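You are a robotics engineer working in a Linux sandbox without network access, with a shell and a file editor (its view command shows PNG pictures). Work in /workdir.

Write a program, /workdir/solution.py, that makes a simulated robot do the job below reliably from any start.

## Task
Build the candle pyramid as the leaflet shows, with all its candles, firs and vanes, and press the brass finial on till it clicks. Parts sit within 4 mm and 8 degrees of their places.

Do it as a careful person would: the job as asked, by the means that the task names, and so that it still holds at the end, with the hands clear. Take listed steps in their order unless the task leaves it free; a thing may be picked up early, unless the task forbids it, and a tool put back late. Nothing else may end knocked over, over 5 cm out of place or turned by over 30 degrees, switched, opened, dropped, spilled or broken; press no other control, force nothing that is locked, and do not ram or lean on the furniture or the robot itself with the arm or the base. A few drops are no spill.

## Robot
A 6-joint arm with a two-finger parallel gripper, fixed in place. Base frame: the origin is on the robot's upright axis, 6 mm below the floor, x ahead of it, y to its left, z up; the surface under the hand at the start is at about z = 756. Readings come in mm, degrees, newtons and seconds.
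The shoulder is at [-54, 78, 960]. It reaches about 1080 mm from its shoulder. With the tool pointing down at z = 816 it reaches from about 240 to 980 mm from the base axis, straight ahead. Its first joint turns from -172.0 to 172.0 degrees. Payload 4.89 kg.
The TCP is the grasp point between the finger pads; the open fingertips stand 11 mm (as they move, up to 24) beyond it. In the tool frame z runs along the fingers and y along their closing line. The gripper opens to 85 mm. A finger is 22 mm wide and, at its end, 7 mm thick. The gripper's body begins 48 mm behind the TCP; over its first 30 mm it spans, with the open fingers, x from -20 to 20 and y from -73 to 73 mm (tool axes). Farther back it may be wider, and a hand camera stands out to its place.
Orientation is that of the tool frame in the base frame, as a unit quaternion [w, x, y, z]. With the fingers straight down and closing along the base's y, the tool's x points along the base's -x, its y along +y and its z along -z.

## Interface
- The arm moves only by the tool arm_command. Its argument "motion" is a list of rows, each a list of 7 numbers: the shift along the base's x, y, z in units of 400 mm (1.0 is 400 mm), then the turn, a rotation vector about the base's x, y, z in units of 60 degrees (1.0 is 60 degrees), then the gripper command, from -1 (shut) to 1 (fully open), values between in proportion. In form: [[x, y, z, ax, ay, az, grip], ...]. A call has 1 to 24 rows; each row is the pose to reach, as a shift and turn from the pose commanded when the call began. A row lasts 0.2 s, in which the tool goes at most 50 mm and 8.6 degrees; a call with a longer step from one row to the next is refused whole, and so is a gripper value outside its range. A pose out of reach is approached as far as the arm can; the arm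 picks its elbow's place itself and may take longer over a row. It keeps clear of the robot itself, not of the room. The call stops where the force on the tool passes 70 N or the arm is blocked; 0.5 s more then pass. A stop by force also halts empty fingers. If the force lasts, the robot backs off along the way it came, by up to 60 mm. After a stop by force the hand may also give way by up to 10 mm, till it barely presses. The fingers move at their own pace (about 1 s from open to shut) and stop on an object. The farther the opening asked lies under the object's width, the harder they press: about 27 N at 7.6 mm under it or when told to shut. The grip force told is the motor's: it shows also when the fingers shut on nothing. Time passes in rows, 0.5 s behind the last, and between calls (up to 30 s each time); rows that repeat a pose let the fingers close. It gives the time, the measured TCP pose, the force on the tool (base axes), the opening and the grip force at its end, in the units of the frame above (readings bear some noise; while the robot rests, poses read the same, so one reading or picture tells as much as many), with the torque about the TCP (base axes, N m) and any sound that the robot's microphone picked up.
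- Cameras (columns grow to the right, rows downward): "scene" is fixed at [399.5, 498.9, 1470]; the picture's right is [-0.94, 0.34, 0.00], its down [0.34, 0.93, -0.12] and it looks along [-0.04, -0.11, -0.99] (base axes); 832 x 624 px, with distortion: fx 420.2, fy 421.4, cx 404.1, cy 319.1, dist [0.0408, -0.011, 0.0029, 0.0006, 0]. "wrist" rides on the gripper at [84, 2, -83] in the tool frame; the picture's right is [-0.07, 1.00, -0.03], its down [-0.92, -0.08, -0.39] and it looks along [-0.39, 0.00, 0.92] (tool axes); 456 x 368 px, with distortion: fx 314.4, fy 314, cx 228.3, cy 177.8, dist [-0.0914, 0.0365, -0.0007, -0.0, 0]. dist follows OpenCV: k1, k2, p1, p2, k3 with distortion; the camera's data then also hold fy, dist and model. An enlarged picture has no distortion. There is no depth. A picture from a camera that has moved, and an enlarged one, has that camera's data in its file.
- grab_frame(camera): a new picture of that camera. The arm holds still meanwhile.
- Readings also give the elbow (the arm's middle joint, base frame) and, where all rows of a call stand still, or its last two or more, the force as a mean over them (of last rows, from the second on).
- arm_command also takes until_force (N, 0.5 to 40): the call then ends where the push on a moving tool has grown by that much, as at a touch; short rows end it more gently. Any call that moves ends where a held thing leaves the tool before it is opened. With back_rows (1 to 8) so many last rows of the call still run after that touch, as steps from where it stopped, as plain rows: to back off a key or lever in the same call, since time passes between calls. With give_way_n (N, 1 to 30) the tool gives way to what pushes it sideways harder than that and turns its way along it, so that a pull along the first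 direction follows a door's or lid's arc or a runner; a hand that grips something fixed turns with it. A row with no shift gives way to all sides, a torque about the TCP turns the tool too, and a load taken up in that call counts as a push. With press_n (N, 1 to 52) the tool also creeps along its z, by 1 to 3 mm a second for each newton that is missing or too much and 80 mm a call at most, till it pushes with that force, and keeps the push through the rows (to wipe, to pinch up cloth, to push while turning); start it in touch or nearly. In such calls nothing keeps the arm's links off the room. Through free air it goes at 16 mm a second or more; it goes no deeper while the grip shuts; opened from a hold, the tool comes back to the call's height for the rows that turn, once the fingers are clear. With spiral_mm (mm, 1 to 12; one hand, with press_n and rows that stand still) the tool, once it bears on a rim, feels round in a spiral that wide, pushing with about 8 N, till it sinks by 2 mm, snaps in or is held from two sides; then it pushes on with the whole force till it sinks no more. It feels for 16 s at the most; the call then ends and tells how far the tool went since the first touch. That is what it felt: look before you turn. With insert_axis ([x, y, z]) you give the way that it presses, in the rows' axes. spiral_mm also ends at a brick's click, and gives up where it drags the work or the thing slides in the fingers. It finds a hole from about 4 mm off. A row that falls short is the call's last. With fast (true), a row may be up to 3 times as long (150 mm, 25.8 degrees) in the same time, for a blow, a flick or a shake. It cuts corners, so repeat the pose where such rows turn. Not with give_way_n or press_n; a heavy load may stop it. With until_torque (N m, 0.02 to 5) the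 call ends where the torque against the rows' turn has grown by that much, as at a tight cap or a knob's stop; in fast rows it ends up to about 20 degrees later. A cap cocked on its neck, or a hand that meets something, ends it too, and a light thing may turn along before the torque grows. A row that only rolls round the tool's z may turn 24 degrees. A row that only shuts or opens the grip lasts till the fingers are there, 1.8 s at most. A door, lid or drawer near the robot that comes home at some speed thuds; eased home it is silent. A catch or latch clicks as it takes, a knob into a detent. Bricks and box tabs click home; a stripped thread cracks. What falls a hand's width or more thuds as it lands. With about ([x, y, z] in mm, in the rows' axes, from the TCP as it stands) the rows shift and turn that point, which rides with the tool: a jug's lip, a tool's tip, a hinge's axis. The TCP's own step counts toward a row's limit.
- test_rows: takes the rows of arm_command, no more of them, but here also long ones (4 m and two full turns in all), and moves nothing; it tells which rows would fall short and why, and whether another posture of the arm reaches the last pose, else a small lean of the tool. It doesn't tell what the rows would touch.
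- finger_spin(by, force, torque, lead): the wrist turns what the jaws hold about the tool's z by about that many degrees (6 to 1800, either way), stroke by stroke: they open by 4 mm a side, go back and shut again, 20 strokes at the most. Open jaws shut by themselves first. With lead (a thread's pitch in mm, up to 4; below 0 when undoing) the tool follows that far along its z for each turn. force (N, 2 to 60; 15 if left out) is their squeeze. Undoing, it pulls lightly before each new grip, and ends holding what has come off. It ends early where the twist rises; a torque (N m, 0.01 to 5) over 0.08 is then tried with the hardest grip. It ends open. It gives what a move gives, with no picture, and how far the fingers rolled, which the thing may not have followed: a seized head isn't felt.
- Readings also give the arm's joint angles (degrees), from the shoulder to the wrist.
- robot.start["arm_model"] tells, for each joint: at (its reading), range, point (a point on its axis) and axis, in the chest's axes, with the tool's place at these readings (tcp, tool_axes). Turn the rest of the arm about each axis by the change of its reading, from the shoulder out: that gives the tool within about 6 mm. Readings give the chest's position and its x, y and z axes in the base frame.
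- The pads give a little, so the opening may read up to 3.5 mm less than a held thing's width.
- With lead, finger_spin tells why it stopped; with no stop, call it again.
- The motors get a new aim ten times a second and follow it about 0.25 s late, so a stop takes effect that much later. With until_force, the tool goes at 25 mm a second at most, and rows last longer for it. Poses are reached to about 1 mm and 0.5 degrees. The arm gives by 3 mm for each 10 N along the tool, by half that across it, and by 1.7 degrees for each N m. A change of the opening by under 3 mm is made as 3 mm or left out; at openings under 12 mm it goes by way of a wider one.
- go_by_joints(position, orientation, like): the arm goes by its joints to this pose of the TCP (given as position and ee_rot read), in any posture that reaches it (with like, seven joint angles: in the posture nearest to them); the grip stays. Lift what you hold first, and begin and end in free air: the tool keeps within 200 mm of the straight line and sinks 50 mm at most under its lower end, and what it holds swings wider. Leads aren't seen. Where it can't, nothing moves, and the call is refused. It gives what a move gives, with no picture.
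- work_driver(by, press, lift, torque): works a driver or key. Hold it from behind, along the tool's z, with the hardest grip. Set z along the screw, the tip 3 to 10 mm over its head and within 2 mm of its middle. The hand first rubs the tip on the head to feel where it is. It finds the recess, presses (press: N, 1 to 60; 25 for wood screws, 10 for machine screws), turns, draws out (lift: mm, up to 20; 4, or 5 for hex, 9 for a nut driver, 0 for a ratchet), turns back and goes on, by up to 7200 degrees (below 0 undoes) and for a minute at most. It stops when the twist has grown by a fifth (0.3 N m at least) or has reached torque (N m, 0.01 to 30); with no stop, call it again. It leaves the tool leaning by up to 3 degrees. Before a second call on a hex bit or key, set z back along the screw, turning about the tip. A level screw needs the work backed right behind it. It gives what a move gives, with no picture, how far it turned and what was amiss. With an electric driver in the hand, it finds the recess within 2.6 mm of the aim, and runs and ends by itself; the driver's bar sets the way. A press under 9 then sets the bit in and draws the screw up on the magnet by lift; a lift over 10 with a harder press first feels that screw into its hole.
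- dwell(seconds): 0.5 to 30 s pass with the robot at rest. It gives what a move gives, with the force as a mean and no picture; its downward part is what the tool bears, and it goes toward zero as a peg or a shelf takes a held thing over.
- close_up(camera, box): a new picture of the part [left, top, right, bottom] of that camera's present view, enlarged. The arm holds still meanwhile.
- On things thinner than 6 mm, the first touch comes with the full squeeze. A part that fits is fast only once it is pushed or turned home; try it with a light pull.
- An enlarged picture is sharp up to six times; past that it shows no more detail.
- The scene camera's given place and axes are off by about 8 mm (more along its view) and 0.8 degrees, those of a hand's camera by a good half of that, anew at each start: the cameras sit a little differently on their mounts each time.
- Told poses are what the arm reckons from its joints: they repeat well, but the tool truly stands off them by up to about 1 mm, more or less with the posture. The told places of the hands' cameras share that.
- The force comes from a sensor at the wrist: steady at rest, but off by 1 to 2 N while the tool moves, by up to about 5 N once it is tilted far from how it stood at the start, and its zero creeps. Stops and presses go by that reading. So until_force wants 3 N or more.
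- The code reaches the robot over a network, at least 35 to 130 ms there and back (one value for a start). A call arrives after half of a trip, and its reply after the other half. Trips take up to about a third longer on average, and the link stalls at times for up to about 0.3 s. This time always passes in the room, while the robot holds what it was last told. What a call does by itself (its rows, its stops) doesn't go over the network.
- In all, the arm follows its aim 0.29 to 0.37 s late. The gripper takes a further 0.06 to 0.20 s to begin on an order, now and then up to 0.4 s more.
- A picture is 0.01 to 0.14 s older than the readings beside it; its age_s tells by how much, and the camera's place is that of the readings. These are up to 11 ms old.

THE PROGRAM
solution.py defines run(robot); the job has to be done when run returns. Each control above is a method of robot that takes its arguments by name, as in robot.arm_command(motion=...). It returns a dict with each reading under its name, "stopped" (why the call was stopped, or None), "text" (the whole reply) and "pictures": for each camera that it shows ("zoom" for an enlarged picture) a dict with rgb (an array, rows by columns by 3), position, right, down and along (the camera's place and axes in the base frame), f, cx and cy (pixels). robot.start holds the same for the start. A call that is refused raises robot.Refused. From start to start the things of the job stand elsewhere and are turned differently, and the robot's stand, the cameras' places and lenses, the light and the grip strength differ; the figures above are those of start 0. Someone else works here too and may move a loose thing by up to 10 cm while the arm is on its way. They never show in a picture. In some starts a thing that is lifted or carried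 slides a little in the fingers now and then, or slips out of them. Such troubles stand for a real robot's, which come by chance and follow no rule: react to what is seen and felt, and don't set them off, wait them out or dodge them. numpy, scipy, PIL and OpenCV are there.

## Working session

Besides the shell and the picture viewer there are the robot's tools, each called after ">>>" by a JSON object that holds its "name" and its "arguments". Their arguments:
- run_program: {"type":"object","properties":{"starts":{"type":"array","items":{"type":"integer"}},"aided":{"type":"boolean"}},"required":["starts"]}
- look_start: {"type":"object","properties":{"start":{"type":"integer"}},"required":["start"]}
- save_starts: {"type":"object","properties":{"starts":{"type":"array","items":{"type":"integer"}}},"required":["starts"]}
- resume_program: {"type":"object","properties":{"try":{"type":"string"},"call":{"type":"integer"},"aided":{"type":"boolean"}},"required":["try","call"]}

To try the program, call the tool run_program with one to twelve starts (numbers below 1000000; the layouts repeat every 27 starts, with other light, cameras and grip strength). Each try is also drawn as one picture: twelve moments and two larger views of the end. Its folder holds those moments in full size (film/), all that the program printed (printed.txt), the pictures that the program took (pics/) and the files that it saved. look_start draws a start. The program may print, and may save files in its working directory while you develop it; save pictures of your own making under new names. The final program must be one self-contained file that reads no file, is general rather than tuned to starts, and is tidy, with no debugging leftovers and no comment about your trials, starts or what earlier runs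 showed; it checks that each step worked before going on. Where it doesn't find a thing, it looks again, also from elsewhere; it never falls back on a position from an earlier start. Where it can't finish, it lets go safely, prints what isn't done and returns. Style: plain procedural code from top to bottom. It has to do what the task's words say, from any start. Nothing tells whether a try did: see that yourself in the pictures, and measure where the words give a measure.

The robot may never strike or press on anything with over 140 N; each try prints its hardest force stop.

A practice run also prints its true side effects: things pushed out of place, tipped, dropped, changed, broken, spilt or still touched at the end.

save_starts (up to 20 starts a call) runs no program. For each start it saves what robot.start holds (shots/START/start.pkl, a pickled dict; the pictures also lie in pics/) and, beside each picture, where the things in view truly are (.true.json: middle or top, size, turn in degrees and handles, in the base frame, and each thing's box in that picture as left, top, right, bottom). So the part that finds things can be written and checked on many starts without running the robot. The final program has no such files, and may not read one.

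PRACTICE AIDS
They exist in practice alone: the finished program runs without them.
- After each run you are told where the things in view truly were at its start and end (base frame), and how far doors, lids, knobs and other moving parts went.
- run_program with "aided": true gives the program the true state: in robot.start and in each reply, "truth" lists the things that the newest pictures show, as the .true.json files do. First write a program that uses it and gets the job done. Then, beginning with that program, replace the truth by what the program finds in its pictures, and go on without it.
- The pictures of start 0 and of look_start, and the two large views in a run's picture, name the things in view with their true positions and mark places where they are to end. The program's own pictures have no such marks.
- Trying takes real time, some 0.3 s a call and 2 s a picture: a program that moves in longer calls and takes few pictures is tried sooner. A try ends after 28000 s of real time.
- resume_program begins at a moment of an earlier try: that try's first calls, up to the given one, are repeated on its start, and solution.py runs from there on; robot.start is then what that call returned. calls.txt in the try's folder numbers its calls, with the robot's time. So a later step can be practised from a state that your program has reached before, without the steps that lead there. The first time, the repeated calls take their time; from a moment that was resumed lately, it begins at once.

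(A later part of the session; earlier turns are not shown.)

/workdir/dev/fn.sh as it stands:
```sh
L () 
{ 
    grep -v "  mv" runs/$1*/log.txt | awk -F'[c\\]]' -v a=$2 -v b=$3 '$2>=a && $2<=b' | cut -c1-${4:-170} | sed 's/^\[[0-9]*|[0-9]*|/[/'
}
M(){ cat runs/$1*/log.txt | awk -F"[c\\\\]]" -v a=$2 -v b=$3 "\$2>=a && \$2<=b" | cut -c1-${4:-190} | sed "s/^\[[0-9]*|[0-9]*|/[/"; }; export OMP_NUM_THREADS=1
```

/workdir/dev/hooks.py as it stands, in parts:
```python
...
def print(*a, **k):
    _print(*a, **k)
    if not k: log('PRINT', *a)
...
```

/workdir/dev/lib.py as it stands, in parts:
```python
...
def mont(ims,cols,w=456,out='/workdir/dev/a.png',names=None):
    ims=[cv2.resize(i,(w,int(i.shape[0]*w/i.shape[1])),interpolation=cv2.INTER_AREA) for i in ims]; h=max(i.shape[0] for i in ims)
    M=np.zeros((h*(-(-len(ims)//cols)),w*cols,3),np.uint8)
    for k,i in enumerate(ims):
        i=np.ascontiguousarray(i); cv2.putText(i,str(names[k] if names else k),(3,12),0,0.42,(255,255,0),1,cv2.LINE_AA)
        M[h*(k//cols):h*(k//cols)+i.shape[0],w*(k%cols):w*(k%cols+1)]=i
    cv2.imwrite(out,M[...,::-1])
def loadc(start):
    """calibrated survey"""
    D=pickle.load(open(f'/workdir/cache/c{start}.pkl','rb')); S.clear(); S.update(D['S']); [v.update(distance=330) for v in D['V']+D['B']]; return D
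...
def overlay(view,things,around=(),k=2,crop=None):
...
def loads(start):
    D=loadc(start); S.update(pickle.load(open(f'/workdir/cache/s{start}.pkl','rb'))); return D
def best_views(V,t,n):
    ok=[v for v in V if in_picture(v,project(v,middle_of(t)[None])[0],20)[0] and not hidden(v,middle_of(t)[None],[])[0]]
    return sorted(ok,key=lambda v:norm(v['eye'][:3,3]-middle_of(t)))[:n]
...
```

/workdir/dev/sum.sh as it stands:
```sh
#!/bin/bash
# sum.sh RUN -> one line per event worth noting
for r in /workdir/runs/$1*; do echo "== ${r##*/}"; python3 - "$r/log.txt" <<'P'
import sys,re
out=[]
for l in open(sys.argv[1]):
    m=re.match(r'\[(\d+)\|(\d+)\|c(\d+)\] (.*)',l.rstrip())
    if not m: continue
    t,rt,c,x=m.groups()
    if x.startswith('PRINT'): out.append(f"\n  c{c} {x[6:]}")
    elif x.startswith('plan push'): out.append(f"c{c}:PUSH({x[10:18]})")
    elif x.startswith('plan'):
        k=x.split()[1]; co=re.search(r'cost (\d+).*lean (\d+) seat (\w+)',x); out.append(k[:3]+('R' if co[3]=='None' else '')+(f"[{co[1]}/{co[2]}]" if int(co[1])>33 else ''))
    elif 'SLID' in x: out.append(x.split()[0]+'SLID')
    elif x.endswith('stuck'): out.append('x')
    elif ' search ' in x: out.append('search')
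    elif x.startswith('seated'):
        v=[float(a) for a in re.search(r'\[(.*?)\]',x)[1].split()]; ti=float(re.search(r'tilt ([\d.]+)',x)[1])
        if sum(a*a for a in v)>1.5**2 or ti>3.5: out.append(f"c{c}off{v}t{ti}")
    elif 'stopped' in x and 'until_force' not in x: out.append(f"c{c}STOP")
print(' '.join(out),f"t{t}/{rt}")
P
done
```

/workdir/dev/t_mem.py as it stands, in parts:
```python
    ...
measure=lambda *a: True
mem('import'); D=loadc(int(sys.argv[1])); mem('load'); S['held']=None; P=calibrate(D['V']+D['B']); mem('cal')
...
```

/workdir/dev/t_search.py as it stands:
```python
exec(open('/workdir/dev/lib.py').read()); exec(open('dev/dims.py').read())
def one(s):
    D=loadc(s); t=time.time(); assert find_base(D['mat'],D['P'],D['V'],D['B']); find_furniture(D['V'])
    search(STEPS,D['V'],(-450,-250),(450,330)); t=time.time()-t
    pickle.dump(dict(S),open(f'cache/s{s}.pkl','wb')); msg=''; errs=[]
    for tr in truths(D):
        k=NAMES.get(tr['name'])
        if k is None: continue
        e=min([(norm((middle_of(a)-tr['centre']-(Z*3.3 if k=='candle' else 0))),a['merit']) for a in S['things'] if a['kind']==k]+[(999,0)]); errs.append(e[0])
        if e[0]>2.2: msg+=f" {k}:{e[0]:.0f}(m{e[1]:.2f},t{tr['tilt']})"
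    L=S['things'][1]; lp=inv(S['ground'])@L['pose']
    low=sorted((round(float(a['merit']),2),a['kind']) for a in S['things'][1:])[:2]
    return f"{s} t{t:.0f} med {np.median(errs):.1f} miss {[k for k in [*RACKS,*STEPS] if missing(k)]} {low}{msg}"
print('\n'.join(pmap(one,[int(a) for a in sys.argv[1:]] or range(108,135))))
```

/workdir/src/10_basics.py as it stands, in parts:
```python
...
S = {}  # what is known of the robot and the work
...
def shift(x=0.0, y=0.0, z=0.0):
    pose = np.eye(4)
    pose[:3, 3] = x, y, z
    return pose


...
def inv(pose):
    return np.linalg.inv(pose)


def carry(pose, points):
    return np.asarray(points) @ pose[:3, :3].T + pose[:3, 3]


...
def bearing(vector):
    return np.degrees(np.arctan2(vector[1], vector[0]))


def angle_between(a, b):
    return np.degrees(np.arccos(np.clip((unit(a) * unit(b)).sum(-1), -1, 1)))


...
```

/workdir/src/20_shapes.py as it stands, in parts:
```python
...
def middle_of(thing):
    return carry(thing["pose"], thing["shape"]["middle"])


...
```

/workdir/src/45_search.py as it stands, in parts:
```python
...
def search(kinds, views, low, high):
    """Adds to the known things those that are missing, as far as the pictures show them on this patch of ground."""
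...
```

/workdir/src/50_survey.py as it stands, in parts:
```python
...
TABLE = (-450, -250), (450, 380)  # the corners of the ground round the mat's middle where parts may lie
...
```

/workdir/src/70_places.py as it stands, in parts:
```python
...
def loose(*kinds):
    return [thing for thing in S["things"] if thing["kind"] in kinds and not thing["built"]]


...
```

```bash
cd /workdir && cat src/80_steps.py
```

```text
# ---------------------------------------------------------------- taking and placing parts

def go(goal):
    if not travel(goal):
        raise Mishap("the arm did not get to where it should")


def clear_of(thing, tool):
    """The pose on the way out from a grasp at which the fingertips are above the thing."""
    rise = corners_of(thing)[:, 2].max() + 15 - carry(tool, hand_corners(round(S["width"])))[:, 2].min()
    return shift(*way_out(tool) * max(rise, 30)) @ tool


def descend(tool, thing):
    """Lowers the empty hand gently to a pose at the thing."""
    if creep(shift(*way_out(tool) * 16) @ tool, 5, 6) or creep(tool, 2, 5):
        raise Mishap(f"the fingers met something on the way to a {thing['kind']}")


def make_room(thing, push):
    """Pushes a part along the ground with the shut hand and looks where it went."""
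    start = push["start"]
    thing["pushes"] = thing.get("pushes", 0) + 1
    set_grip(0, 2)
    go(drawn_in(clear_of(thing, start), 3))
    descend(start, thing)
    creep(shift(*push["way"] * push["length"]) @ start, 3, 8)
    back = shift(*-push["way"] * 3) @ S["aim"]
    move([back, back] + climb(back, 40, way_out(back)))
    thing["pose"] = between(thing["pose"], push["result"], (norm((back - start)[:3, 3]) + 3) / push["length"])
    if not measure(thing, heading(start)):
        raise Mishap(f"the {forget(thing)} did not go where it was pushed")


def lift():
    """Lifts the held part clear. One that sticks fast is left where it is, since the mat would come up with it."""
    goal, kind = drawn_in(shift(z=22) @ S["aim"], 2), S["held"]["kind"]
    if all(creep(goal, 2.5, 8) for _ in range(4)):
        release()
        raise Mishap(f"a {kind} sticks fast where it stands")


def pick(thing, chosen):
    """Takes the thing with the planned grasp and lifts it clear; one that is cocked in a hole is set straight first."""
    narrow, wide = chosen["widths"]
    set_grip(wide + PLAY, 0)
    go(drawn_in(clear_of(thing, thing["pose"] @ chosen["taken"]), 3))
    found = refit(thing, [snap(corners_of(thing), 8)], (2, 2, 0.1, 0.2, 0.2, 1), 2)
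    if found["shown"] > 25 and not settle(thing, found):
        raise Mishap(f"a {forget(thing)} is not where it was")
    grasp = thing["pose"] @ chosen["taken"]
    descend(grasp, thing)
    set_grip(narrow - 9, 2)
    if not narrow - 3.6 < S["width"] < wide + 3:
        log("width", S["width"], narrow, wide)  #DEV
        raise Mishap(f"the fingers did not close on the {thing['kind']} as they should")
    askew, square = (inv(S["tool"]) @ grasp @ inv(chosen[stage]) for stage in ("taken", "held"))
    S["held"] = thing
    thing.update({"pose": S["tool"] @ square, "in hand": square})
    thing["view"] = hold_view()
    if "seat" in thing and thing["pose"][2, 2] > 0.95:
        seat = true_seat(thing["kind"], thing.pop("seat"))
        if norm(seat[:3, 3] - thing["pose"][:3, 3]) < 12:
            upright = turn_about(thing["pose"][:3, 3], np.degrees(np.cross(thing["pose"][:3, 2], Z)))
            move(line(S["aim"], upright @ S["aim"], 2), touching=True)
    lift()
    if norm(turn_between(askew, square)) > 1:
        find_skew(askew)


def release():
    """Opens the fingers and backs off from the part."""
    thing, S["held"] = S["held"], None
    set_grip(S["width"] + PLAY + 0.5, 2)
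    away = drawn_in(clear_of(thing, S["aim"]), 2)
    free = drawn_in(shift(*way_out(S["aim"]) * 18) @ S["aim"], 2)
    move(line(S["aim"], free, 6) + line(free, away, 15))


def best_turn(place):
    """Of the turns that leave the held part alike, the one in which the hand best brings it to the place."""
    thing = S["held"]
    turns = alike(thing["kind"])
    points = near_obstacles(thing, place @ turns)
    for slack in (0, 2, 5):
        grasp = {"tool": inv(thing["in hand"]), "width": max(0, S["width"] - slack)}
        _, index = best_pose(shift(z=slack) @ place @ turns, grasp, points)
        if index is not None:
            return turns[index]
    raise Mishap(f"the {thing['kind']} sits too badly in the fingers to be placed")


def holding_at(pose, height=0.0):
    """The tool pose that has the held part this high over a pose."""
    return shift(z=height) @ pose @ inv(S["held"]["in hand"])


def offset_from(pose):
    """How far the held part is from a pose."""
    return S["tool"][:3, 3] - holding_at(pose)[:3, 3]


def hover(place, height):
    """Brings the held part that high over the place, anew if it slides on the way. Returns the place as turned."""
    for _ in range(4):
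        go(holding_at(place, height))
        check_hold()
        if norm(turn_between(S["tool"], holding_at(place))) < 3 and norm(offset_from(place) - Z * height) < 3:
            return place
        place = place @ best_turn(place)
    raise Mishap(f"the {S['held']['kind']} keeps sliding in the fingers")


def put_down(spot):
    check_hold()
    spot = hover(spot @ best_turn(spot), 20)
    if not creep(holding_at(spot, 3), 4, 5):
        creep(holding_at(spot, -1), 0.5, 3)
    release()


def sight_seat(kind, tool):
    """Fits what carries a kind of part to pictures from both sides of a tool pose. Tells whether it is there."""
    hosts = built(*{"crossbar": ("shaft", "pillar"), "finial": ("hub", "shaft")}.get(kind, SEATS[kind][:1]))
    size, views = S["held"]["shape"]["radius"], [[] for _ in hosts]
    below = [*(tool @ S["held"]["in hand"])[:2, 3], S["base"]["pose"][2, 3]]
    across = unit(tool[:3, 1] * [1, 1, 0]) * (35 + 0.4 * size)
    for side in sorted((across, -across), key=lambda way: way @ (tool - S["tool"])[:3, 3]):
        if travel_to_first((drawn_in(shift(*side + Z * rise) @ tool, 5) for rise in range(int(0.4 * size), 150, 15)), 14):
            for host, pictures in zip(hosts, views):
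                pictures.append(snap([below], 50) if host is S["base"] else snap(corners_of(host), 6))
    seen = []
    for host, pictures in zip(hosts, views):
        slack = {"base": (2, 2, 0.7, 0, 0, 0.5), "turntable": (1, 1, 0.7, 0.3, 0.3, 15), "hub": (2, 2, 0.7, 4, 4, 15)}
        seen.append(settle(host, refit(host, pictures, slack.get(host["kind"], (1, 1, 0.5, 1, 1, 0)))))
    return any(seen)


def ease_off(rise):
    """Takes the push off what the hand bears on, and rises that much more."""
    move(line(S["aim"], shift(z=max(0, (S["tool"] - S["aim"])[2, 3] + rise)) @ S["aim"], 6), 0, touching=True)


def feel_down(seat, step, unloaded, firm, lowest=-3.5):
    """Lowers the held part step by step, giving way sideways, till it bears with that force or is that low."""
    eased = 0
    for _ in range(60):
        push = S["force"] - unloaded
        bears, rubs = push[2] > firm, norm(push[:2]) > max(1.3, 0.25 * push[2])
        eased = eased + 1 if bears else 0
        if bears and not rubs or eased > 3 or offset_from(seat)[2] < lowest:
            break
        move([shift(*np.clip(0.15 * push[:2], -1, 1) * rubs, 0 if bears else -step) @ S["aim"]], 0, touching=True)
    return offset_from(seat)


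def work_in(seat, depth):
    """Lowers the held part into its seat. Where it lands on a rim, it is tried at the likeliest place beside.

    A candle sits tight in its cup: once it has entered it is pushed on, since a pull would lift the base.
    """
    kind = S["held"]["kind"]
    grid = np.stack(np.meshgrid(*[np.arange(-4, 4.1, 0.2)] * 2, [0]), -1).reshape(-1, 3)
    offsets, even = carry(turn(Z * heading(S["tool"])), grid), 1 / (1 + norm(grid / [1.2, 0.8, 1]) ** 2)
    odds, gate, step = even, depth, np.clip(depth / 8, 1.2, 2.5)
    if creep(holding_at(seat, depth + 4), 5, 5):
        move([shift(z=4) @ S["aim"]])
        gate = offset_from(seat)[2] - 4
    unloaded = S["force"]
    for _ in range(16):
        aim = shift(*offsets[odds.argmax()]) @ seat
        move([holding_at(aim, gate + 3.5), holding_at(aim, gate + 1.5)])
        offset = feel_down(seat, step, unloaded, 7 if kind == "candle" else 3)
        entered = kind == "candle" and offset[2] < depth - 2.2
        if entered:
            feel_down(seat, step, unloaded, 25, 1)
            offset = feel_down(seat, step, unloaded, 10)
        elif 2.5 < offset[2] < min(depth, 14) - 4:
            offset = feel_down(seat, step, unloaded, 7)
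        log("insert", kind, grid[odds.argmax(), :2], "got", carry(turn(-Z * heading(S["tool"])), offset))  #DEV
        if (S["force"] - unloaded)[2] < 1.2:
            raise Mishap(f"the {kind} met nothing where its seat should be")
        if entered or offset[2] < max(3, 0.4 * min(depth, 14)):
            return
        log_pic(S["held"], "stuck")  #DEV
        odds = (even if offset[2] < gate - 4 else odds) * (1 - 0.97 * np.exp(-(norm((offsets - offset)[:, :2]) / 0.7) ** 4))
        gate = offset[2]
        ease_off(3.5)
    raise Mishap(f"the {kind} did not go in")


def insert(thing, number):
    """Brings the held part over its seat and lowers it till it is home."""
    kind, depth = thing["kind"], SEATS[thing["kind"]][2] * S["scale"]
    for last_try in (False, True):
        check_hold()
        spin = best_turn(seat_pose(kind, number))
        if sight_seat(kind, holding_at(seat_pose(kind, number) @ spin, depth + (45 if kind in ("hub", "turntable") else 15))):
            break
        if last_try:
            raise Mishap(f"the {kind}'s seat is not where it was")
        find_base_again()
    seat = hover(seat_pose(kind, number) @ spin, depth + 18)
    S["clicked"] = False
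    work_in(seat, depth)
    ease_off(-0.3)
    thing.update(built=True, seat=number)
    release()


def press_on(thing, force):
    """Presses on a part's point with a fingertip of the shut hand, harder step by step, up to a click or that force."""
    point = top_of(thing)
    touches = [shift(*point) @ pointing_down(facing(point, spin)) @ shift(0, 3, -fingertip(0)) for spin in range(-150, 151, 30)]
    _, index = best_pose(shift(z=-8) @ touches, {"tool": np.eye(4), "width": 0}, obstacles(thing))
    if index is None:
        raise Mishap(f"the hand can't get at the {thing['kind']} to press it")
    set_grip(0, 2)
    go(shift(z=12) @ touches[index])
    unloaded = S["force"]
    if not creep(shift(z=-12) @ touches[index], 1.5, 4):
        raise Mishap(f"the fingers did not meet the {thing['kind']}")
    first = S["tool"]
    for _ in range(25):
        if S["clicked"] or (S["force"] - unloaded)[2] > force or (first - S["tool"])[2, 3] > 12:
            break
        move([shift(*0.7 * (touches[index] - S["tool"])[:2, 3], -2.5) @ S["aim"]], touching=True)
    ease_off(22)


def misfit(thing):
    """Looks at a part that was put in its seat. Returns how far it is off and by how much it leans."""
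    kind, hubs = thing["kind"], built("hub") if thing["kind"] == "vane" else []
    views = close_views([thing, *hubs], heading(S["tool"]))
    if not [locate(one, views) for one in (*hubs, thing)][-1]:
        raise Mishap(f"the {forget(thing)} is not in its place")
    seat, anchor = true_seat(kind, thing["seat"]), 0 * Z if kind == "vane" else thing["shape"]["middle"]
    off = carry(thing["pose"], anchor) - carry(seat, anchor)
    tilt = abs(wrap(angle_between(thing["pose"][:3, 2], seat[:3, 2]), 180))
    log("seated", kind, (off @ seat[:3, :3]).round(2), "tilt %.1f" % tilt, "yaw %.1f" % bearing((inv(S["base"]["pose"]) @ thing["pose"])[:3, 0]))  #DEV
    return off, tilt


def check_seated(thing):
    """Looks whether the part sits in its place; if not, it counts as loose again. A candle that stands high is pressed in."""
    off, tilt = misfit(thing)
    if thing["kind"] == "candle" and 2 < off[2] < 12 and tilt < 7:
        press_on(thing, 35)
        off, tilt = misfit(thing)
    if norm(off) > 3.5 or tilt > 7:
        thing["built"] = False
        raise Mishap(f"the {thing['kind']} is not in its place")


def next_move(thing):
    """What to do next with a loose part: a plan to take it, or a push where that is awkward or impossible; or None."""
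    chosen = plan_part(thing)
    awkward = not chosen or chosen["cost"] > 50 and thing["kind"] not in ROUND
    return awkward and plan_push(thing) or chosen


def add_part(kind):
    """Brings one part of this kind into the pyramid, or at least to where it can be taken better."""
    find_lost()
    if not loose(kind):
        set_grip(85)
        search(STEPS, overview(S["ground"]), *TABLE)
    if not loose(kind):
        raise Mishap(f"no {kind} can be found")
    for thing in sorted(loose(kind), key=lambda part: (part.get("tries", 0), abs(part["pose"][2, 2]))):
        chosen = plan_part(thing)
        if chosen:
            break
    thing["tries"] = thing.get("tries", 0) + 1
    yaw = heading(thing["pose"] @ chosen["taken"]) if chosen else facing(middle_of(thing), S["dice"].uniform(-100, 100))
    check_surroundings(thing, yaw)
    if not measure(thing, yaw):
        raise Mishap(f"a {forget(thing)} is not where it was")
    chosen = next_move(thing)
    if not chosen:
        raise Mishap(f"the {kind} can't be taken where it is")
    log_plan(thing, chosen)  #DEV
    if "way" in chosen:
        make_room(thing, chosen)
    elif "seat" in chosen:
        pick(thing, chosen)
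        insert(thing, chosen["seat"])
        check_seated(thing)
    else:
        pick(thing, chosen)
        put_down(chosen["spot"])
        thing["laid"] = True
        if not measure(thing, facing(middle_of(thing))):
            raise Mishap(f"the {forget(thing)} did not stay where it was put")


def set_aside(thing):
    """Puts the held part down on a free spot, as it hangs in the fingers."""
    rest = resting(thing["kind"], shift(*-thing["pose"][:3, 3]) @ thing["pose"])
    spots = [spot for free in free_spots(thing, rest) for spot in free @ alike(thing["kind"]) if spot[2, 2] * rest[2, 2] >= 0]
    grasp = {"tool": inv(thing["in hand"]), "width": S["width"]}
    for rise in (0, 5, 15, 40):
        _, index = best_pose(shift(z=rise) @ np.reshape(spots, (-1, 4, 4)), grasp, obstacles(thing))
        if index is not None and travel(holding_at(spots[index], rise + 30)):
            break
    creep(shift(z=S["ground"][2, 3] - S["aim"][2, 3]) @ S["aim"], 2, 4)
    release()


def recover():
    """Gets the hand empty and up in free air."""
    for _ in range(3):
        try:
            if S["held"]:
                move(climb(S["aim"], 70))
                set_aside(S["held"])
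            else:
                set_grip(max(S["grip"], S["width"] + PLAY * (S["width"] > S["grip"] + 1)))
            move(climb(S["aim"], 50, way_out(S["aim"])))
            return
        except Mishap as trouble:
            print(f"While letting go, {trouble}.")


def finial_ready():
    """Whether the finial stands upright where the hand can take it once the vanes are on."""
    return any(finial["pose"][2, 2] > 0.98 and norm((finial["pose"] - S["base"]["pose"])[:2, 3]) > ROTOR_ROOM
               for finial in loose("finial"))


def persist(action, done, attempts):
    """Repeats an action till its work is done. Tells whether it is."""
    S["setbacks"] = 0
    for _ in range(attempts):
        if done() or S["setbacks"] > 5:
            break
        try:
            log_state(getattr(action, "args", ["press"])[0])  #DEV
            action()
            S["setbacks"] = 0
        except Mishap as trouble:
            print(f"Setback: {trouble}.")
            S["setbacks"] += 1
            recover()
    return done()


def build():
    """Does the leaflet's steps in their order, as far as they can be done."""
    for kind, count in STEPS.items():
        if kind in ("crossbar", "hub", "vane") and free_seats(kind):
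            persist(functools.partial(add_part, "finial"), finial_ready, 3)
        if not persist(functools.partial(add_part, kind), lambda: not free_seats(kind), 2 * count + 4):
            return
    persist(lambda: press_on(built("finial")[0], 56), lambda: S["clicked"], 3)


def run(robot):
    start = robot.start
    S.update(robot=robot, lenses=start.get("pictures"), grip=85.0, held=None, things=[], lost=[], setbacks=0,
             clicked=False, dice=np.random.default_rng(0))
    if resumed(robot): return finish()  #DEV
    note(start)
    read_arm(start)
    S["aim"] = S["tool"]
    S["mount"] = S["told mount"] = inv(S["tool"]) @ camera_pose(start["pictures"]["wrist"])
    if not survey():
        print("Not done: the pyramid's base was not found, so nothing is built.")
        return
    finish()


def finish():
    build()
    recover()
    undone = [kind for kind in STEPS if free_seats(kind)] or ["the finial's click"] * (not S["clicked"])
    print(f"Not done: {', '.join(undone)}." if undone else "The pyramid is built.")
```

```bash
cd /workdir && . dev/fn.sh && python3 - <<'E'
import re
s=open('dev/t_search.py').read()
if "measure=lambda" not in s:
    s=s.replace("def one(s):\n    D=loadc(s);","measure=lambda g,y: g['merit']>0.3\ndef one(s):\n    D=loadc(s); S['held']=None;")
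    open('dev/t_search.py','w').write(s)
E
cat dev/t_search.py | head -5; time python3 dev/t_search.py 2>&1 | tail -30
```

```text
exec(open('/workdir/dev/lib.py').read()); exec(open('dev/dims.py').read())
measure=lambda g,y: g['merit']>0.3
def one(s):
    D=loadc(s); S['held']=None; t=time.time(); assert find_base(D['mat'],D['P'],D['V'],D['B']); find_furniture(D['V'])
    search(STEPS,D['V'],(-450,-250),(450,330)); t=time.time()-t
108 t23 med 0.9 miss [] [(0.31, 'finial'), (0.53, 'fir')]
109 t21 med 1.0 miss [] [(0.45, 'candle'), (0.5, 'candle')]
110 t20 med 0.9 miss [] [(0.53, 'vane rack'), (0.54, 'fir')]
111 t30 med 1.2 miss [] [(0.43, 'candle rack'), (0.53, 'fir')] fir:2(m0.57,t0) fir:2(m0.60,t0)
112 t29 med 0.6 miss [] [(0.49, 'leaflet'), (0.58, 'pillar')]
113 t30 med 1.4 miss [] [(0.32, 'finial'), (0.44, 'fir')] vane:2(m0.65,t3) vane:2(m0.66,t4)
114 t15 med 0.8 miss [] [(0.55, 'shaft'), (0.58, 'pillar')]
115 t18 med 1.3 miss [] [(0.35, 'finial'), (0.54, 'fir')]
116 t28 med 0.9 miss [] [(0.5, 'pillar rack'), (0.53, 'leaflet')]
117 t30 med 0.5 miss [] [(0.51, 'fir'), (0.54, 'finial')]
118 t16 med 1.0 miss [] [(0.6, 'finial'), (0.61, 'fir')]
119 t22 med 1.1 miss [] [(0.44, 'finial'), (0.52, 'fir')]
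120 t29 med 1.0 miss [] [(0.49, 'fir'), (0.51, 'fir')]
121 t15 med 0.9 miss [] [(0.54, 'vane rack'), (0.56, 'leaflet')]
122 t16 med 0.9 miss [] [(0.58, 'fir'), (0.58, 'vane')]
123 t31 med 0.6 miss [] [(0.47, 'vane rack'), (0.55, 'finial')]
124 t27 med 1.4 miss [] [(0.49, 'fir'), (0.52, 'pillar')]
125 t18 med 0.8 miss [] [(0.56, 'vane rack'), (0.57, 'fir')]
126 t28 med 2.0 miss [] [(0.45, 'finial'), (0.53, 'pillar')] candle:3(m0.63,t0) pillar:2(m0.56,t0) pillar:2(m0.53,t0) crossbar:2(m0.65,t0) vane:3(m0.67,t3) vane:3(m0.67,t3) vane:3(m0.66,t4)
127 t21 med 0.8 miss [] [(0.53, 'finial'), (0.54, 'leaflet')] vane:3(m0.74,t4)
128 t41 med 1.3 miss [] [(0.47, 'fir'), (0.51, 'pillar')]
129 t31 med 1.2 miss [] [(0.56, 'pillar'), (0.61, 'vane rack')]
130 t22 med 1.2 miss [] [(0.41, 'candle'), (0.49, 'candle')]
131 t32 med 0.7 miss [] [(0.56, 'pillar'), (0.59, 'shaft')]
132 t27 med 1.1 miss [] [(0.37, 'finial'), (0.52, 'fir')]
133 t44 med 0.9 miss [] [(0.33, 'vane'), (0.34, 'vane')]
134 t18 med 1.2 miss [] [(0.54, 'vane rack'), (0.56, 'finial')]
real	5m49.256s
user	11m13.005s
sys	0m3.738s
```

```bash
cd /workdir && . dev/fn.sh && time python3 dev/t_plan.py 2>&1 | sort > dev/plan.new; cat dev/plan.new
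```

```text
Still running in the background as job /tmp/bash_jobs.1000/9df16a6b0d3c (pid 8629).
```

```bash
cd /workdir && cat dev/plan.new | sed 's/can:/c:/;s/tur:/T:/;s/sha:/S:/;s/pil:/p:/;s/cro:/X:/;s/hub:/H:/;s/van:/v:/;s/fin:/f:/'
```

```text
108(0) c:4,3,3,3, T:4, fir:10,12,12, S:3, p:5,5, F:r40/42, X:7, H:7, v:18/33,11,27,27,29/23,30/23, f:8, t11
109(1) c:3,3,3,3, T:4, fir:10,10,10, S:3, p:5,5, F:r49/10,r42/40, X:12/10, H:7, v:30,15,26,27,29/23,29/23, f:8, t23
110(2) c:3,3,3,3, T:4, fir:10,10,NONE,! S:9/10, p:6,5, F:r46/44, X:r31/30,6, H:7, v:11,11,27,27,29/23,29/23, f:8, t224
111(3) c:3,3,3,4, T:4, fir:47/24,10,10, S:3, p:5,5, F:r69/31,r41/35, X:7, H:7, v:20/30,15,25,25,27,26, f:7, t35
112(4) c:3,3,3,3, T:4, fir:11,17/11,10, S:2, p:9/10,5, F:r41/48, X:18/20, H:7, v:18/33,11,26,26,29/23,29/23, f:8, t12
113(5) c:3,3,3,3, T:4, fir:10,10,10, S:2, p:5,5, F:r34/35,r39/50, X:7, H:7, v:24/30,10,22,22,24,26, f:8, t21
114(6) c:3,3,3,4, T:4, fir:18/11,30/20,10, S:3, p:9/10,6, F:r38/58, X:25/30, H:11/10, v:29/19,12,32/14,32/14,31/14,32/13, f:8, t13
115(7) c:3,4,3,3, T:4, fir:11,15,10, S:3, p:5,5, F:r46/13,r42/35, X:13/10, H:7, v:10,15,27,27,29/23,29/23, f:8, t18
116(8) c:3,3,7,3, T:4, fir:14,10,10, S:3, p:5,5, F:r35,r42/35, X:11/10, H:7, v:r68/24,18/31,11,27,27,29/23,r24/31,74/30, f:8, t45
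117(9) c:3,3,3,3, T:4, fir:10,10,10, S:3, p:5,5, F:r42/31,r45/40, X:17/20, H:8, v:r46/23,18/32,11,25,25,26,67, f:8, t37
118(10) c:3,3,3,3, T:4, fir:18/10,10,12, S:6, p:5,5, F:r62,r42/40, X:22/20, H:7, v:10,11,26,26,29/23,29/23, f:8, t18
119(11) c:3,3,3,3, T:4, fir:10,17/10,10, S:2, p:5,5, F:r41/48, X:8, H:7, v:30,10,24,24,25,25, f:7, t13
120(12) c:4,3,3,3, T:4, fir:12,11,10, S:2, p:5,5, F:r40/50, X:7, H:7, v:47/37,20/28,28,28,32/13,32/13, f:8, t11
121(13) c:4,3,3,3, T:4, fir:10,11,10, S:2, p:5,5, F:r47,r40/50, X:8, H:7, v:11,12,28,28,32/13,32/13, f:8, t21
122(14) c:3,3,3,3, T:4, fir:10,10,11, S:3, p:5,5, F:r46/49, X:9, H:7, v:18/32,11,28,28,32/13,32/13, f:8, t11
123(15) c:3,3,3,3, T:4, fir:11,18/10,10, S:2, p:9/10,5, F:r42/47, X:28/30, H:9/10, v:10,15,25,25,28,27, f:8, t12
124(16) c:3,3,3,3, T:4, fir:17,10,12, S:2, p:5,9/10, F:r38/48, X:22/30, H:6, v:24/35,21/31,22,23,25/14,23, f:7, t13
125(17) c:3,3,3,3, T:4, fir:10,12,10, S:2, p:5,5, F:r39/49, X:9, H:7, v:30,15,24,25,25,26, f:7, t11
126(18) c:3,3,3,3, T:4, fir:10,10,10, S:7/10, p:5,5, F:r27/24,r39/35, X:(55)PUSH[cros g15 l63 /32],14/13, H:7, v:20/34,11,21,22,22,22, f:7, t29
127(19) c:3,3,3,3, T:4, fir:10,11,10, S:2, p:5,5, F:r43/48, X:r46/12,6, H:8, v:18/31,15,27,27,29/23,29/23, f:8, t14
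128(20) c:3,3,3,3, T:4, fir:11,12,10, S:3, p:5,5, F:r72/48,r40/50, X:8, H:10/10, v:31/19,46/27,28,28,32/14,32/14, f:8, t23
129(21) c:3,3,3,3, T:4, fir:20/11,10,10, S:3, p:5,6, F:r42/48, X:r41/41,6, H:7, v:18/31,15,26,27,29/24,29/24, f:8, t15
130(22) c:3,3,3,3, T:4, fir:13,12,10, S:2, p:5,5, F:r38/49, X:17/21, H:7, v:17/32,19/27,24,24,25,25, f:7, t11
131(23) c:3,3,3,3, T:4, fir:20/10,10,10, S:2, p:5,5, F:r39,r42/50, X:16/20, H:7, v:35,11,27,27,29/23,30/23, f:8, t27
132(24) c:3,3,3,3, T:4, fir:24/21,10,10, S:7/10, p:5,5, F:r40/37, X:r48/21,6, H:7, v:10,10,24,24,25,25, f:7, t16
133(25) c:3,3,4,3, T:4, fir:12,10,10, S:8/10, p:6,5, F:(None)PUSH[fini g9 l23 /16],r44/14,r41/50, X:(None)PUSH[cros g10 l63 /32],r35/14,6, H:7, v:10,15,26,26,(None)PUSH[vane g7 l13 /16],NONE,!! f:8, t332
134(26) c:3,3,3,3, T:4, fir:10,10,10, S:2, p:5,5, F:r50/58, X:r36/10,6, H:10/9, v:30,15,27,27,29/23,29/23, f:8, t13
```

```bash
cd /workdir && grep -E '^(133|110|116|117)' dev/plan.out; ls runs | tail -45
```

```text
117(9) can:3,3,3,3, tur:4, fir:10,10,10, sha:3, pil:5,5, F:r34/7,r42/35, cro:17/20, hub:8, van:r41/23,19/32,11,25/14,26,27,r35/42,34/31, fin:9, t43
116(8) can:3,3,8,3, tur:4, fir:17,11,11, sha:3, pil:5,5, F:r12,r42/35, cro:11/10, hub:7, van:r72/32,18/31,11,26,27,30/23,r77/42,42/37, fin:9, t56
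110(2) can:3,3,3,3, tur:4, fir:11,11,NONE,! sha:9/10, pil:5,6, F:r46/45, cro:r31/30,6, hub:7, van:11,11,26,26,30/23,30/23, fin:9, t233
011_start126
011_start127
011_start128
011_start129
011_start130
011_start131
011_start132
011_start133
011_start134
012_start113
012_start122
013_start122
014_start113
015_start135
015_start136
015_start138
015_start139
015_start144
015_start149
015_start153
015_start155
016_start119
016_start122
016_start127
016_start134
017_start162
017_start165
017_start170
017_start171
017_start174
017_start180
017_start182
017_start187
018_start171
019_start189
019_start193
019_start194
019_start196
019_start197
019_start198
019_start199
019_start200
019_start202
019_start209
019_start214
```

```bash
cd /workdir && . dev/fn.sh && grep -E "plan (vane|push)" runs/019_start214/log.txt runs/017_start187/log.txt runs/019_start197/log.txt| cut -c1-200; dev/sum.sh 019_start214; dev/sum.sh 019_start197
```

```text
runs/019_start214/log.txt:[852|1398|c525] plan push finial gain 9 length 28 lean 16 [ 0.95 -0.3   0.  ]
runs/019_start214/log.txt:[1036|1601|c592] plan push crossbar gain 10 length 63 lean 32 [-0.86 -0.51  0.  ]
runs/019_start214/log.txt:[1084|1655|c608] plan push crossbar gain 14 length 53 lean 16 [-0.59 -0.81  0.  ]
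runs/019_start214/log.txt:[1266|1870|c725] plan vane [-246.  -24.   15.] cost 10 w 11.2 lean 3 seat 0 tip [6.2 0.  2.2]
runs/019_start214/log.txt:[1329|1948|c766] plan vane [-246.   24.   15.] cost 15 w 11.2 lean 4 seat 1 tip [6.2 0.  3.5]
runs/019_start214/log.txt:[1404|2055|c813] plan vane [-246.   71.   15.] cost 27 w 11.2 lean 3 seat 2 tip [6.2 0.  4.7]
runs/019_start214/log.txt:[1470|2141|c854] plan vane [-246.  -71.   15.] cost 24 w 11.2 lean 13 seat 3 tip [6.2 0.  4.7]
runs/019_start214/log.txt:[1565|2282|c903] plan vane [-246.  118.   15.] cost 31 w 11.2 lean 14 seat 5 tip [5.9 0.  3.5]
runs/019_start214/log.txt:[1639|2378|c946] plan vane [-246. -118.   15.] cost 28 w 11.2 lean 14 seat 4 tip [6.2 0.  4.7]
runs/019_start214/log.txt:[1709|2481|c991] plan vane [-64.  42. 160.] cost 40 w 11.2 lean 23 seat 4 tip [ 8.2  0.  10.4]
runs/019_start214/log.txt:[1773|2583|c1034] plan vane [-63.  40. 160.] cost 39 w 12.8 lean 33 seat 4 tip [9.2 0.8 9.9]
runs/019_start214/log.txt:[1857|2729|c1079] plan vane [-63.  42. 160.] cost 42 w 12.8 lean 33 seat 4 tip [9.2 0.8 9.9]
runs/017_start187/log.txt:[759|994|c562] plan push crossbar for crossbar gain 10 length 63 lean 32 [-0.86 -0.51  0.  ]
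runs/017_start187/log.txt:[794|1037|c578] plan push crossbar for crossbar gain 15 length 48 lean 16 [-0.6 -0.8  0. ]
runs/017_start187/log.txt:[1049|1336|c751] plan push finial for finial gain 8 length 28 lean 16 [ 0.4  -0.92  0.  ]
runs/017_start187/log.txt:[1119|1431|c775] plan vane [-246.  -24.   15.] cost 11 w 11.2 lean 4 seat 0 tip [6.2 0.  2.2]
runs/017_start187/log.txt:[1166|1489|c815] plan vane [-246.   24.   15.] cost 15 w 11.2 lean 4 seat 1 tip [6.2 0.  3.5]
runs/017_start187/log.txt:[1214|1556|c857] plan vane [-246.  -71.   15.] cost 23 w 11.2 lean 4 seat 2 tip [6.2 0.  2.2]
runs/017_start187/log.txt:[1262|1630|c898] plan vane [-246.   70.   15.] cost 30 w 11.2 lean 24 seat 3 tip [7.2 0.  7.6]
runs/017_start187/log.txt:[1323|1714|c943] plan vane [-246.  118.   14.] cost 30 w 11.2 lean 24 seat 5 tip [7.2 0.  7.6]
runs/017_start187/log.txt:[1379|1782|c986] plan vane [-246. -119.   15.] cost 31 w 11.2 lean 24 seat 4 tip [7.2 0.  7.6]
runs/019_start197/log.txt:[1101|1748|c656] plan vane [-306. -179.    1.] cost 81 w 10.0 lean 32 seat None tip [14.2 -4.5  4.9]
runs/019_start197/log.txt:[1144|1778|c670] plan vane [-299.  250.   -0.] cost 20 w 11.1 lean 32 seat 5 tip [6.1 0.  2.2]
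runs/019_start197/log.txt:[1211|1851|c712] plan vane [-246.  -23.   15.] cost 11 w 11.1 lean 4 seat 4 tip [6.1 0.  3.5]
runs/019_start197/log.txt:[1275|1947|c754] plan vane [-246.   24.   15.] cost 27 w 11.1 lean 13 seat 1 tip [6.1 0.  4.7]
runs/019_start197/log.txt:[1351|2037|c797] plan vane [-246.  -70.   15.] cost 26 w 11.1 lean 4 seat 0 tip [6.1 0.  4.7]
runs/019_start197/log.txt:[1421|2148|c839] plan vane [-246.  118.   15.] cost 31 w 11.1 lean 13 seat 3 tip [6.1 0.  4.7]
runs/019_start197/log.txt:[1518|2381|c879] plan vane [-306. -179.   -0.] cost 77 w 10.0 lean 33 seat None tip [14.2 -4.5  4.9]
runs/019_start197/log.txt:[1597|2456|c905] plan vane [-285.    0.    7.] cost 40 w 11.1 lean 36 seat 2 tip [6.6 0.  7.6]
runs/019_start197/log.txt:[1670|2566|c950] plan vane [-32.  99. 159.] cost 41 w 12.7 lean 33 seat 2 tip [9.1 0.8 9.9]
runs/019_start197/log.txt:[1733|2681|c996] plan vane [-33.  99. 159.] cost 41 w 12.7 lean 33 seat 2 tip [8.4 0.8 8.6]
runs/019_start197/log.txt:[2422|3615|c1350] plan vane [-122.  -49.    4.] cost 34 w 11.1 lean 23 seat 2 tip [7.6 0.  8.9]
runs/019_start197/log.txt:[2494|3697|c1389] plan vane [194.  91.   3.] cost 36 w 11.1 lean 23 seat 2 tip [7.6 0.  8.9]
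runs/019_start197/log.txt:[2560|3773|c1428] plan vane [180.  76.   3.] cost 42 w 11.1 lean 23 seat 2 tip [7.6 0.  8.9]
== 019_start214
can can can can tur 
  c224 Setback: a turntable is not where it was. search tur fir fir fir sha pil pil c525:PUSH(finial g) finR finR[43/50] c592:PUSH(crossbar) c608:PUSH(crossbar) cro hub van van van van #139SLID #140SLID van van c983off[-0.65, -3.95, 1.19]t2.8 
  c983 Setback: the vane is not in its place. van[40/23] #165SLID c1026off[-0.47, 3.76, 0.97]t3.1 
  c1026 Setback: the vane is not in its place. van[39/33] c1071off[-0.54, 3.84, 1.03]t3.3 
  c1071 Setback: the vane is not in its place. van[42/33] c1117off[-0.5, 3.05, 1.22]t3.0 fin c1159off[-0.35, -0.01, 1.95]t0.2 
  c1173 The pyramid is built. t2013/2994
== 019_start197
can can can can #22SLID #24SLID tur fir fir fir sha pil pil finR finR[44/35] cro hub vanR[81/32] c662STOP 
  c662 Setback: the fingers did not close on the vane as they should. van van van van van vanR[77/33] van[40/36] c942off[-0.64, 4.2, 1.2]t3.1 
  c942 Setback: the vane is not in its place. van[41/33] c988off[-0.35, 3.96, 1.2]t3.7 
  c988 Setback: the vane is not in its place. van[41/33] #166SLID 
  c1034 Setback: the vane is not in its place. search 
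  c1052 Setback: a vane is not where it was. search 
  c1211 Setback: no vane can be found. 
  c1310 Setback: no vane can be found. van[34/23] #225SLID 
  c1376 Setback: the vane's seat is not where it was. van[36/23] 
  c1415 Setback: the vane's seat is not where it was. van[42/23] 
  c1457 Setback: the vane's seat is not where it was. 
  c1466 Not done: vane, finial. t2634/3847
```

```bash
cd /workdir && . dev/fn.sh && cat > /tmp/q.py <<'E'
exec(open('/workdir/dev/lib.py').read())
D=loads(133)
for t in S['things']:
    if t['kind'] in ('vane','vane rack'): print(t['kind'],carry(inv(S['ground']),middle_of(t)).round(), round(float(t['merit']),2), round(float(t['support']),2), 'yaw',round(bearing((inv(S['ground'])@t['pose'])[:3,0])),'tilt',round(angle_between(t['pose'][:3,2],Z)))
vs=loose('vane'); t=vs[-1]
mont([overlay(v,vs,S['things']) for v in best_views(D['V'],t,2)],2,800)
E
python3 /tmp/q.py
```

```text
vane rack [-212.   -0.    6.] 0.6 0.6 yaw 90 tilt 0
vane [-248. -118.   15.] 0.74 0.74 yaw 180 tilt 3
vane [-248.  -71.   15.] 0.71 0.71 yaw 180 tilt 3
vane [-248.  -24.   15.] 0.69 0.69 yaw 180 tilt 4
vane [-248.   24.   15.] 0.67 0.67 yaw -180 tilt 3
vane [-16. 172.   5.] 0.34 0.34 yaw -7 tilt 87
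vane [138. 164.   3.] 0.33 0.33 yaw -1 tilt 62
```

View /workdir/dev/a.png

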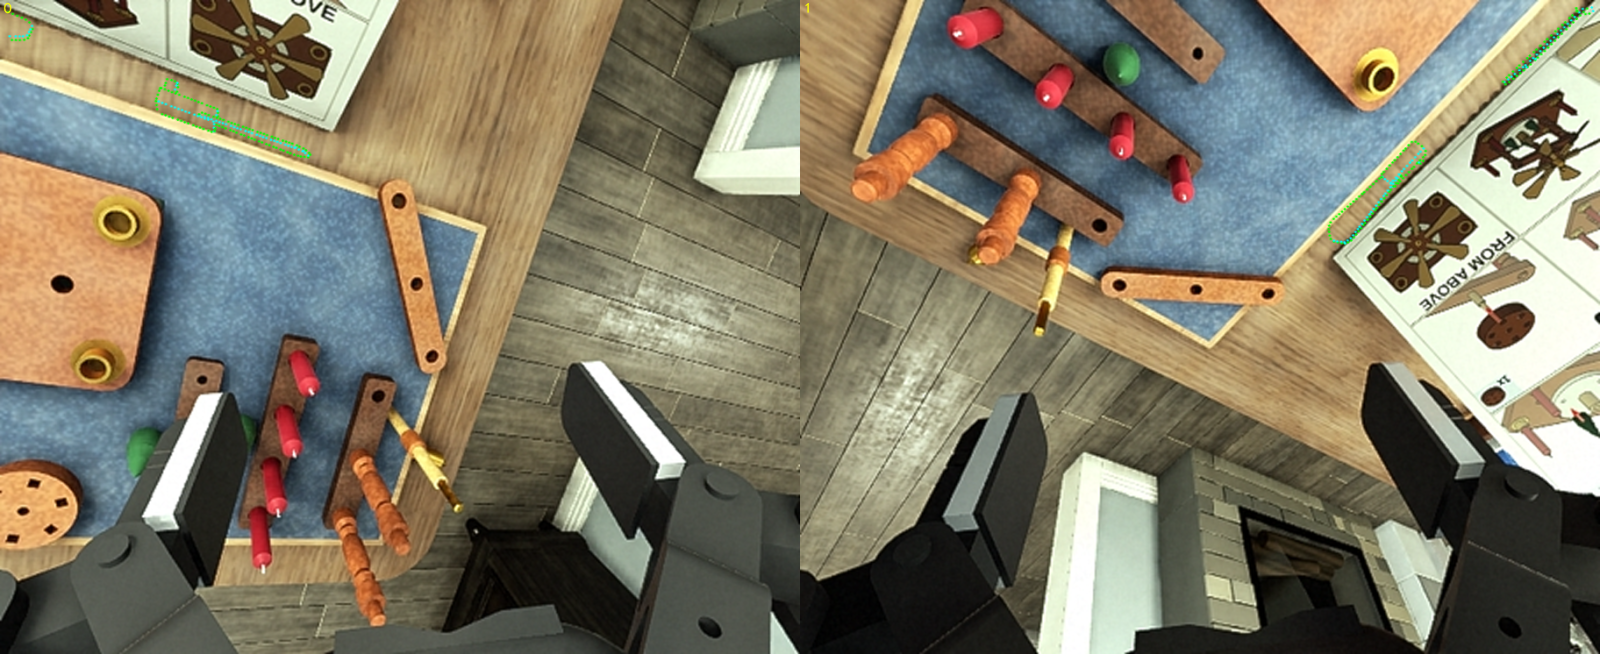

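```bash
cd /workdir && . dev/fn.sh && cat > /tmp/q.py <<'E'
exec(open('/workdir/dev/lib.py').read())
D=loads(133); S['things']=[t for t in S['things'] if t['kind']!='vane']; S['held']=None
_scan=scan
def scan(stack,kind,rests,allowed,count,yaws):
    r=_scan(stack,kind,rests,allowed,count,yaws)
    print(len(rests),[(round(float(s),2),*carry(inv(S['ground'])@p,S['shapes'][kind]['middle'])[:2].round().astype(int).tolist(),round(bearing((inv(S['ground'])@p)[:3,0]))) for s,p in r[:16]]); return r
def measure(g,y): print('measure',carry(inv(S['ground']),middle_of(g)).round(),round(g['merit'],2)); return False
search(['vane'],D['V'],*TABLE)
for t in loose('vane'): print(t['kind'],carry(inv(S['ground']),middle_of(t)).round(), round(float(t['merit']),2))
t=dict(loose('vane')[0]); t['pose']=S['ground']@shift(-240,90,0)
mont([overlay(v,loose('vane'),S['things']) for v in best_views(D['V'],t,4)],2,700)
E
python3 /tmp/q.py
```

```text
1 [(0.36, -25, 157, 172), (0.36, -250, -120, 180), (0.34, -250, 25, 180), (0.34, -250, -70, 180), (0.34, -3, 155, 176), (0.34, -250, -22, 180), (0.34, 30, 157, -12), (0.33, -3, 177, 160), (0.33, 12, 155, -8), (0.32, 155, 157, 8), (0.31, 80, 157, 172), (0.31, 115, 155, 176), (0.31, -248, 72, 180), (0.31, 90, 155, -8), (0.31, 340, 170, 84), (0.3, -25, 173, 156)]
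1 [(0.4, 307, 192, -100), (0.38, -25, 162, -12), (0.37, -12, 160, -8), (0.37, 55, 165, 8), (0.37, 287, 195, -100), (0.37, -37, 163, 176), (0.37, 32, 160, 176), (0.36, 7, 160, 176), (0.35, 155, 162, 4), (0.35, 75, 160, 176), (0.35, 122, 160, 176), (0.35, 308, 217, 96), (0.35, -60, 160, 172), (0.35, 112, 160, 176), (0.35, 100, 160, -8), (0.34, 88, 160, -8)]
1 [(0.15, 37, 80, -12), (0.15, 5, 80, -12), (0.15, 20, 80, -12), (0.15, -13, 80, -12), (0.15, -18, 95, -172), (0.15, 53, 82, -12), (0.14, 5, 95, -172), (0.14, 62, 83, -12), (0.14, 35, -10, 168), (0.14, 13, -10, 168), (0.14, -53, 92, -172), (0.13, 53, -10, 8), (0.13, -8, -15, 12), (0.12, 90, 50, 88), (0.12, -100, 32, -80), (0.12, -60, 80, -12)]
9 [(0.45, 17, 165, 0), (0.45, -25, 165, -4), (0.42, 78, 158, 0), (0.42, 123, 157, 0), (0.42, 132, 158, 0), (0.42, -248, -120, 180), (0.42, 112, 158, 0), (0.42, 48, 160, -172), (0.41, 65, 160, -172), (0.41, -247, -73, 180), (0.4, -23, 150, 0), (0.4, 340, 108, 84), (0.39, -45, 150, 0), (0.39, -70, 153, -4), (0.39, -248, 20, -176), (0.39, -58, 153, -4)]
9 [(0.51, -5, 165, 0), (0.49, -20, 170, -4), (0.49, -30, 165, 0), (0.47, 87, 165, 0), (0.47, 67, 165, 0), (0.47, 35, 165, 0), (0.47, 123, 165, 0), (0.46, 142, 165, 0), (0.45, 332, 108, -92), (0.43, 287, 207, -96), (0.42, 288, 217, -96), (0.42, 337, 87, -92), (0.42, 310, 248, -92), (0.41, 310, 260, -92), (0.41, 307, 192, -100), (0.39, 335, 142, -84)]
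9 [(0.19, 27, 92, 180), (0.18, -48, 92, -8), (0.18, -13, 92, -8), (0.18, -2, 92, -8), (0.18, -30, 92, -8), (0.18, 45, 92, -176), (0.17, -73, 87, -4), (0.17, 60, 95, -172), (0.16, 50, -10, 172), (0.16, 17, -15, 0), (0.16, 27, -10, 172), (0.16, -10, -15, 0), (0.15, 38, 110, 152), (0.15, 62, -13, 168), (0.14, 95, 55, -100), (0.14, 8, 110, 152)]
measure [-16. 172.   5.] 0.34
measure [-28. 169.   6.] 0.33
6 [(0.41, 145, 155, 180), (0.41, 22, 158, 176), (0.41, 332, 107, -92), (0.41, 7, 158, 176), (0.41, 55, 155, 180), (0.4, 135, 152, 176), (0.4, 70, 155, 180), (0.4, 97, 155, 180), (0.4, 113, 155, 180), (0.39, 40, 152, 176), (0.39, 338, 92, 92), (0.39, -13, 155, -4), (0.39, -337, -105, 88), (0.38, -23, 158, 180), (0.38, 335, 137, 96), (0.37, 165, 155, 180)]
6 [(0.44, 2, 160, -4), (0.44, 17, 162, 172), (0.42, 32, 160, -4), (0.42, 55, 160, 176), (0.42, -30, 160, -4), (0.42, -43, 160, -4), (0.42, 335, 110, -92), (0.42, 145, 160, 176), (0.41, 97, 162, 176), (0.41, 70, 160, -4), (0.41, 87, 162, 176), (0.4, 335, 142, -92), (0.4, 315, 248, -84), (0.39, 322, 222, 92), (0.39, 322, 208, 88), (0.39, 305, 202, 96)]
6 [(0.18, 7, -18, 180), (0.18, 17, -18, 180), (0.18, 27, -18, 180), (0.17, -5, -18, 180), (0.16, 53, 85, -168), (0.16, 35, 97, -172), (0.16, -42, 97, -8), (0.16, 5, 97, -8), (0.16, 22, 97, -172), (0.16, -10, 97, -172), (0.16, -27, 97, -8), (0.14, -18, 82, -24), (0.14, 10, 110, 20), (0.14, 95, 52, 100), (0.14, -10, 110, 20), (0.14, -100, 55, 84)]
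measure [339.  86.   1.] 0.37
measure [ 21. 171.   6.] 0.33
measure [138. 164.   3.] 0.33
measure [115. 164.  -3.] 0.32
measure [ 36. 162.   0.] 0.32
measure [127. 163.  -2.] 0.32
measure [-55. 167.  -4.] 0.31
measure [119. 163.   5.] 0.31
measure [ 76. 164.  -3.] 0.31
measure [ 77. 158.  11.] 0.3
measure [-10. 189.  -4.] 0.3
measure [-36. 168.  -5.] 0.3
measure [127. 157.  12.] 0.3
measure [107. 158.  11.] 0.29
measure [117. 158.  11.] 0.29
measure [ 65. 162.   7.] 0.29
measure [  8. 163.  -3.] 0.29
measure [ -2. 163.   7.] 0.29
measure [ 85. 162.   7.] 0.28
measure [-31. 164.   4.] 0.28
measure [-121.  161.    1.] 0.28
measure [159. 163.   3.] 0.27
measure [ -3. 160.   4.] 0.27
measure [ 17. 160.  11.] 0.27
measure [ 33. 162.   7.] 0.27
measure [-147.  161.    1.] 0.27
measure [-79. 164.   1.] 0.27
measure [-39. 159.   6.] 0.25
measure [ -2. 184.  -0.] 0.25
measure [136. 158.   4.] 0.24
vane [-248. -118.   15.] 0.74
vane [-248.  -71.   15.] 0.71
vane [-248.  -24.   15.] 0.69
vane [-248.   24.   15.] 0.67
```

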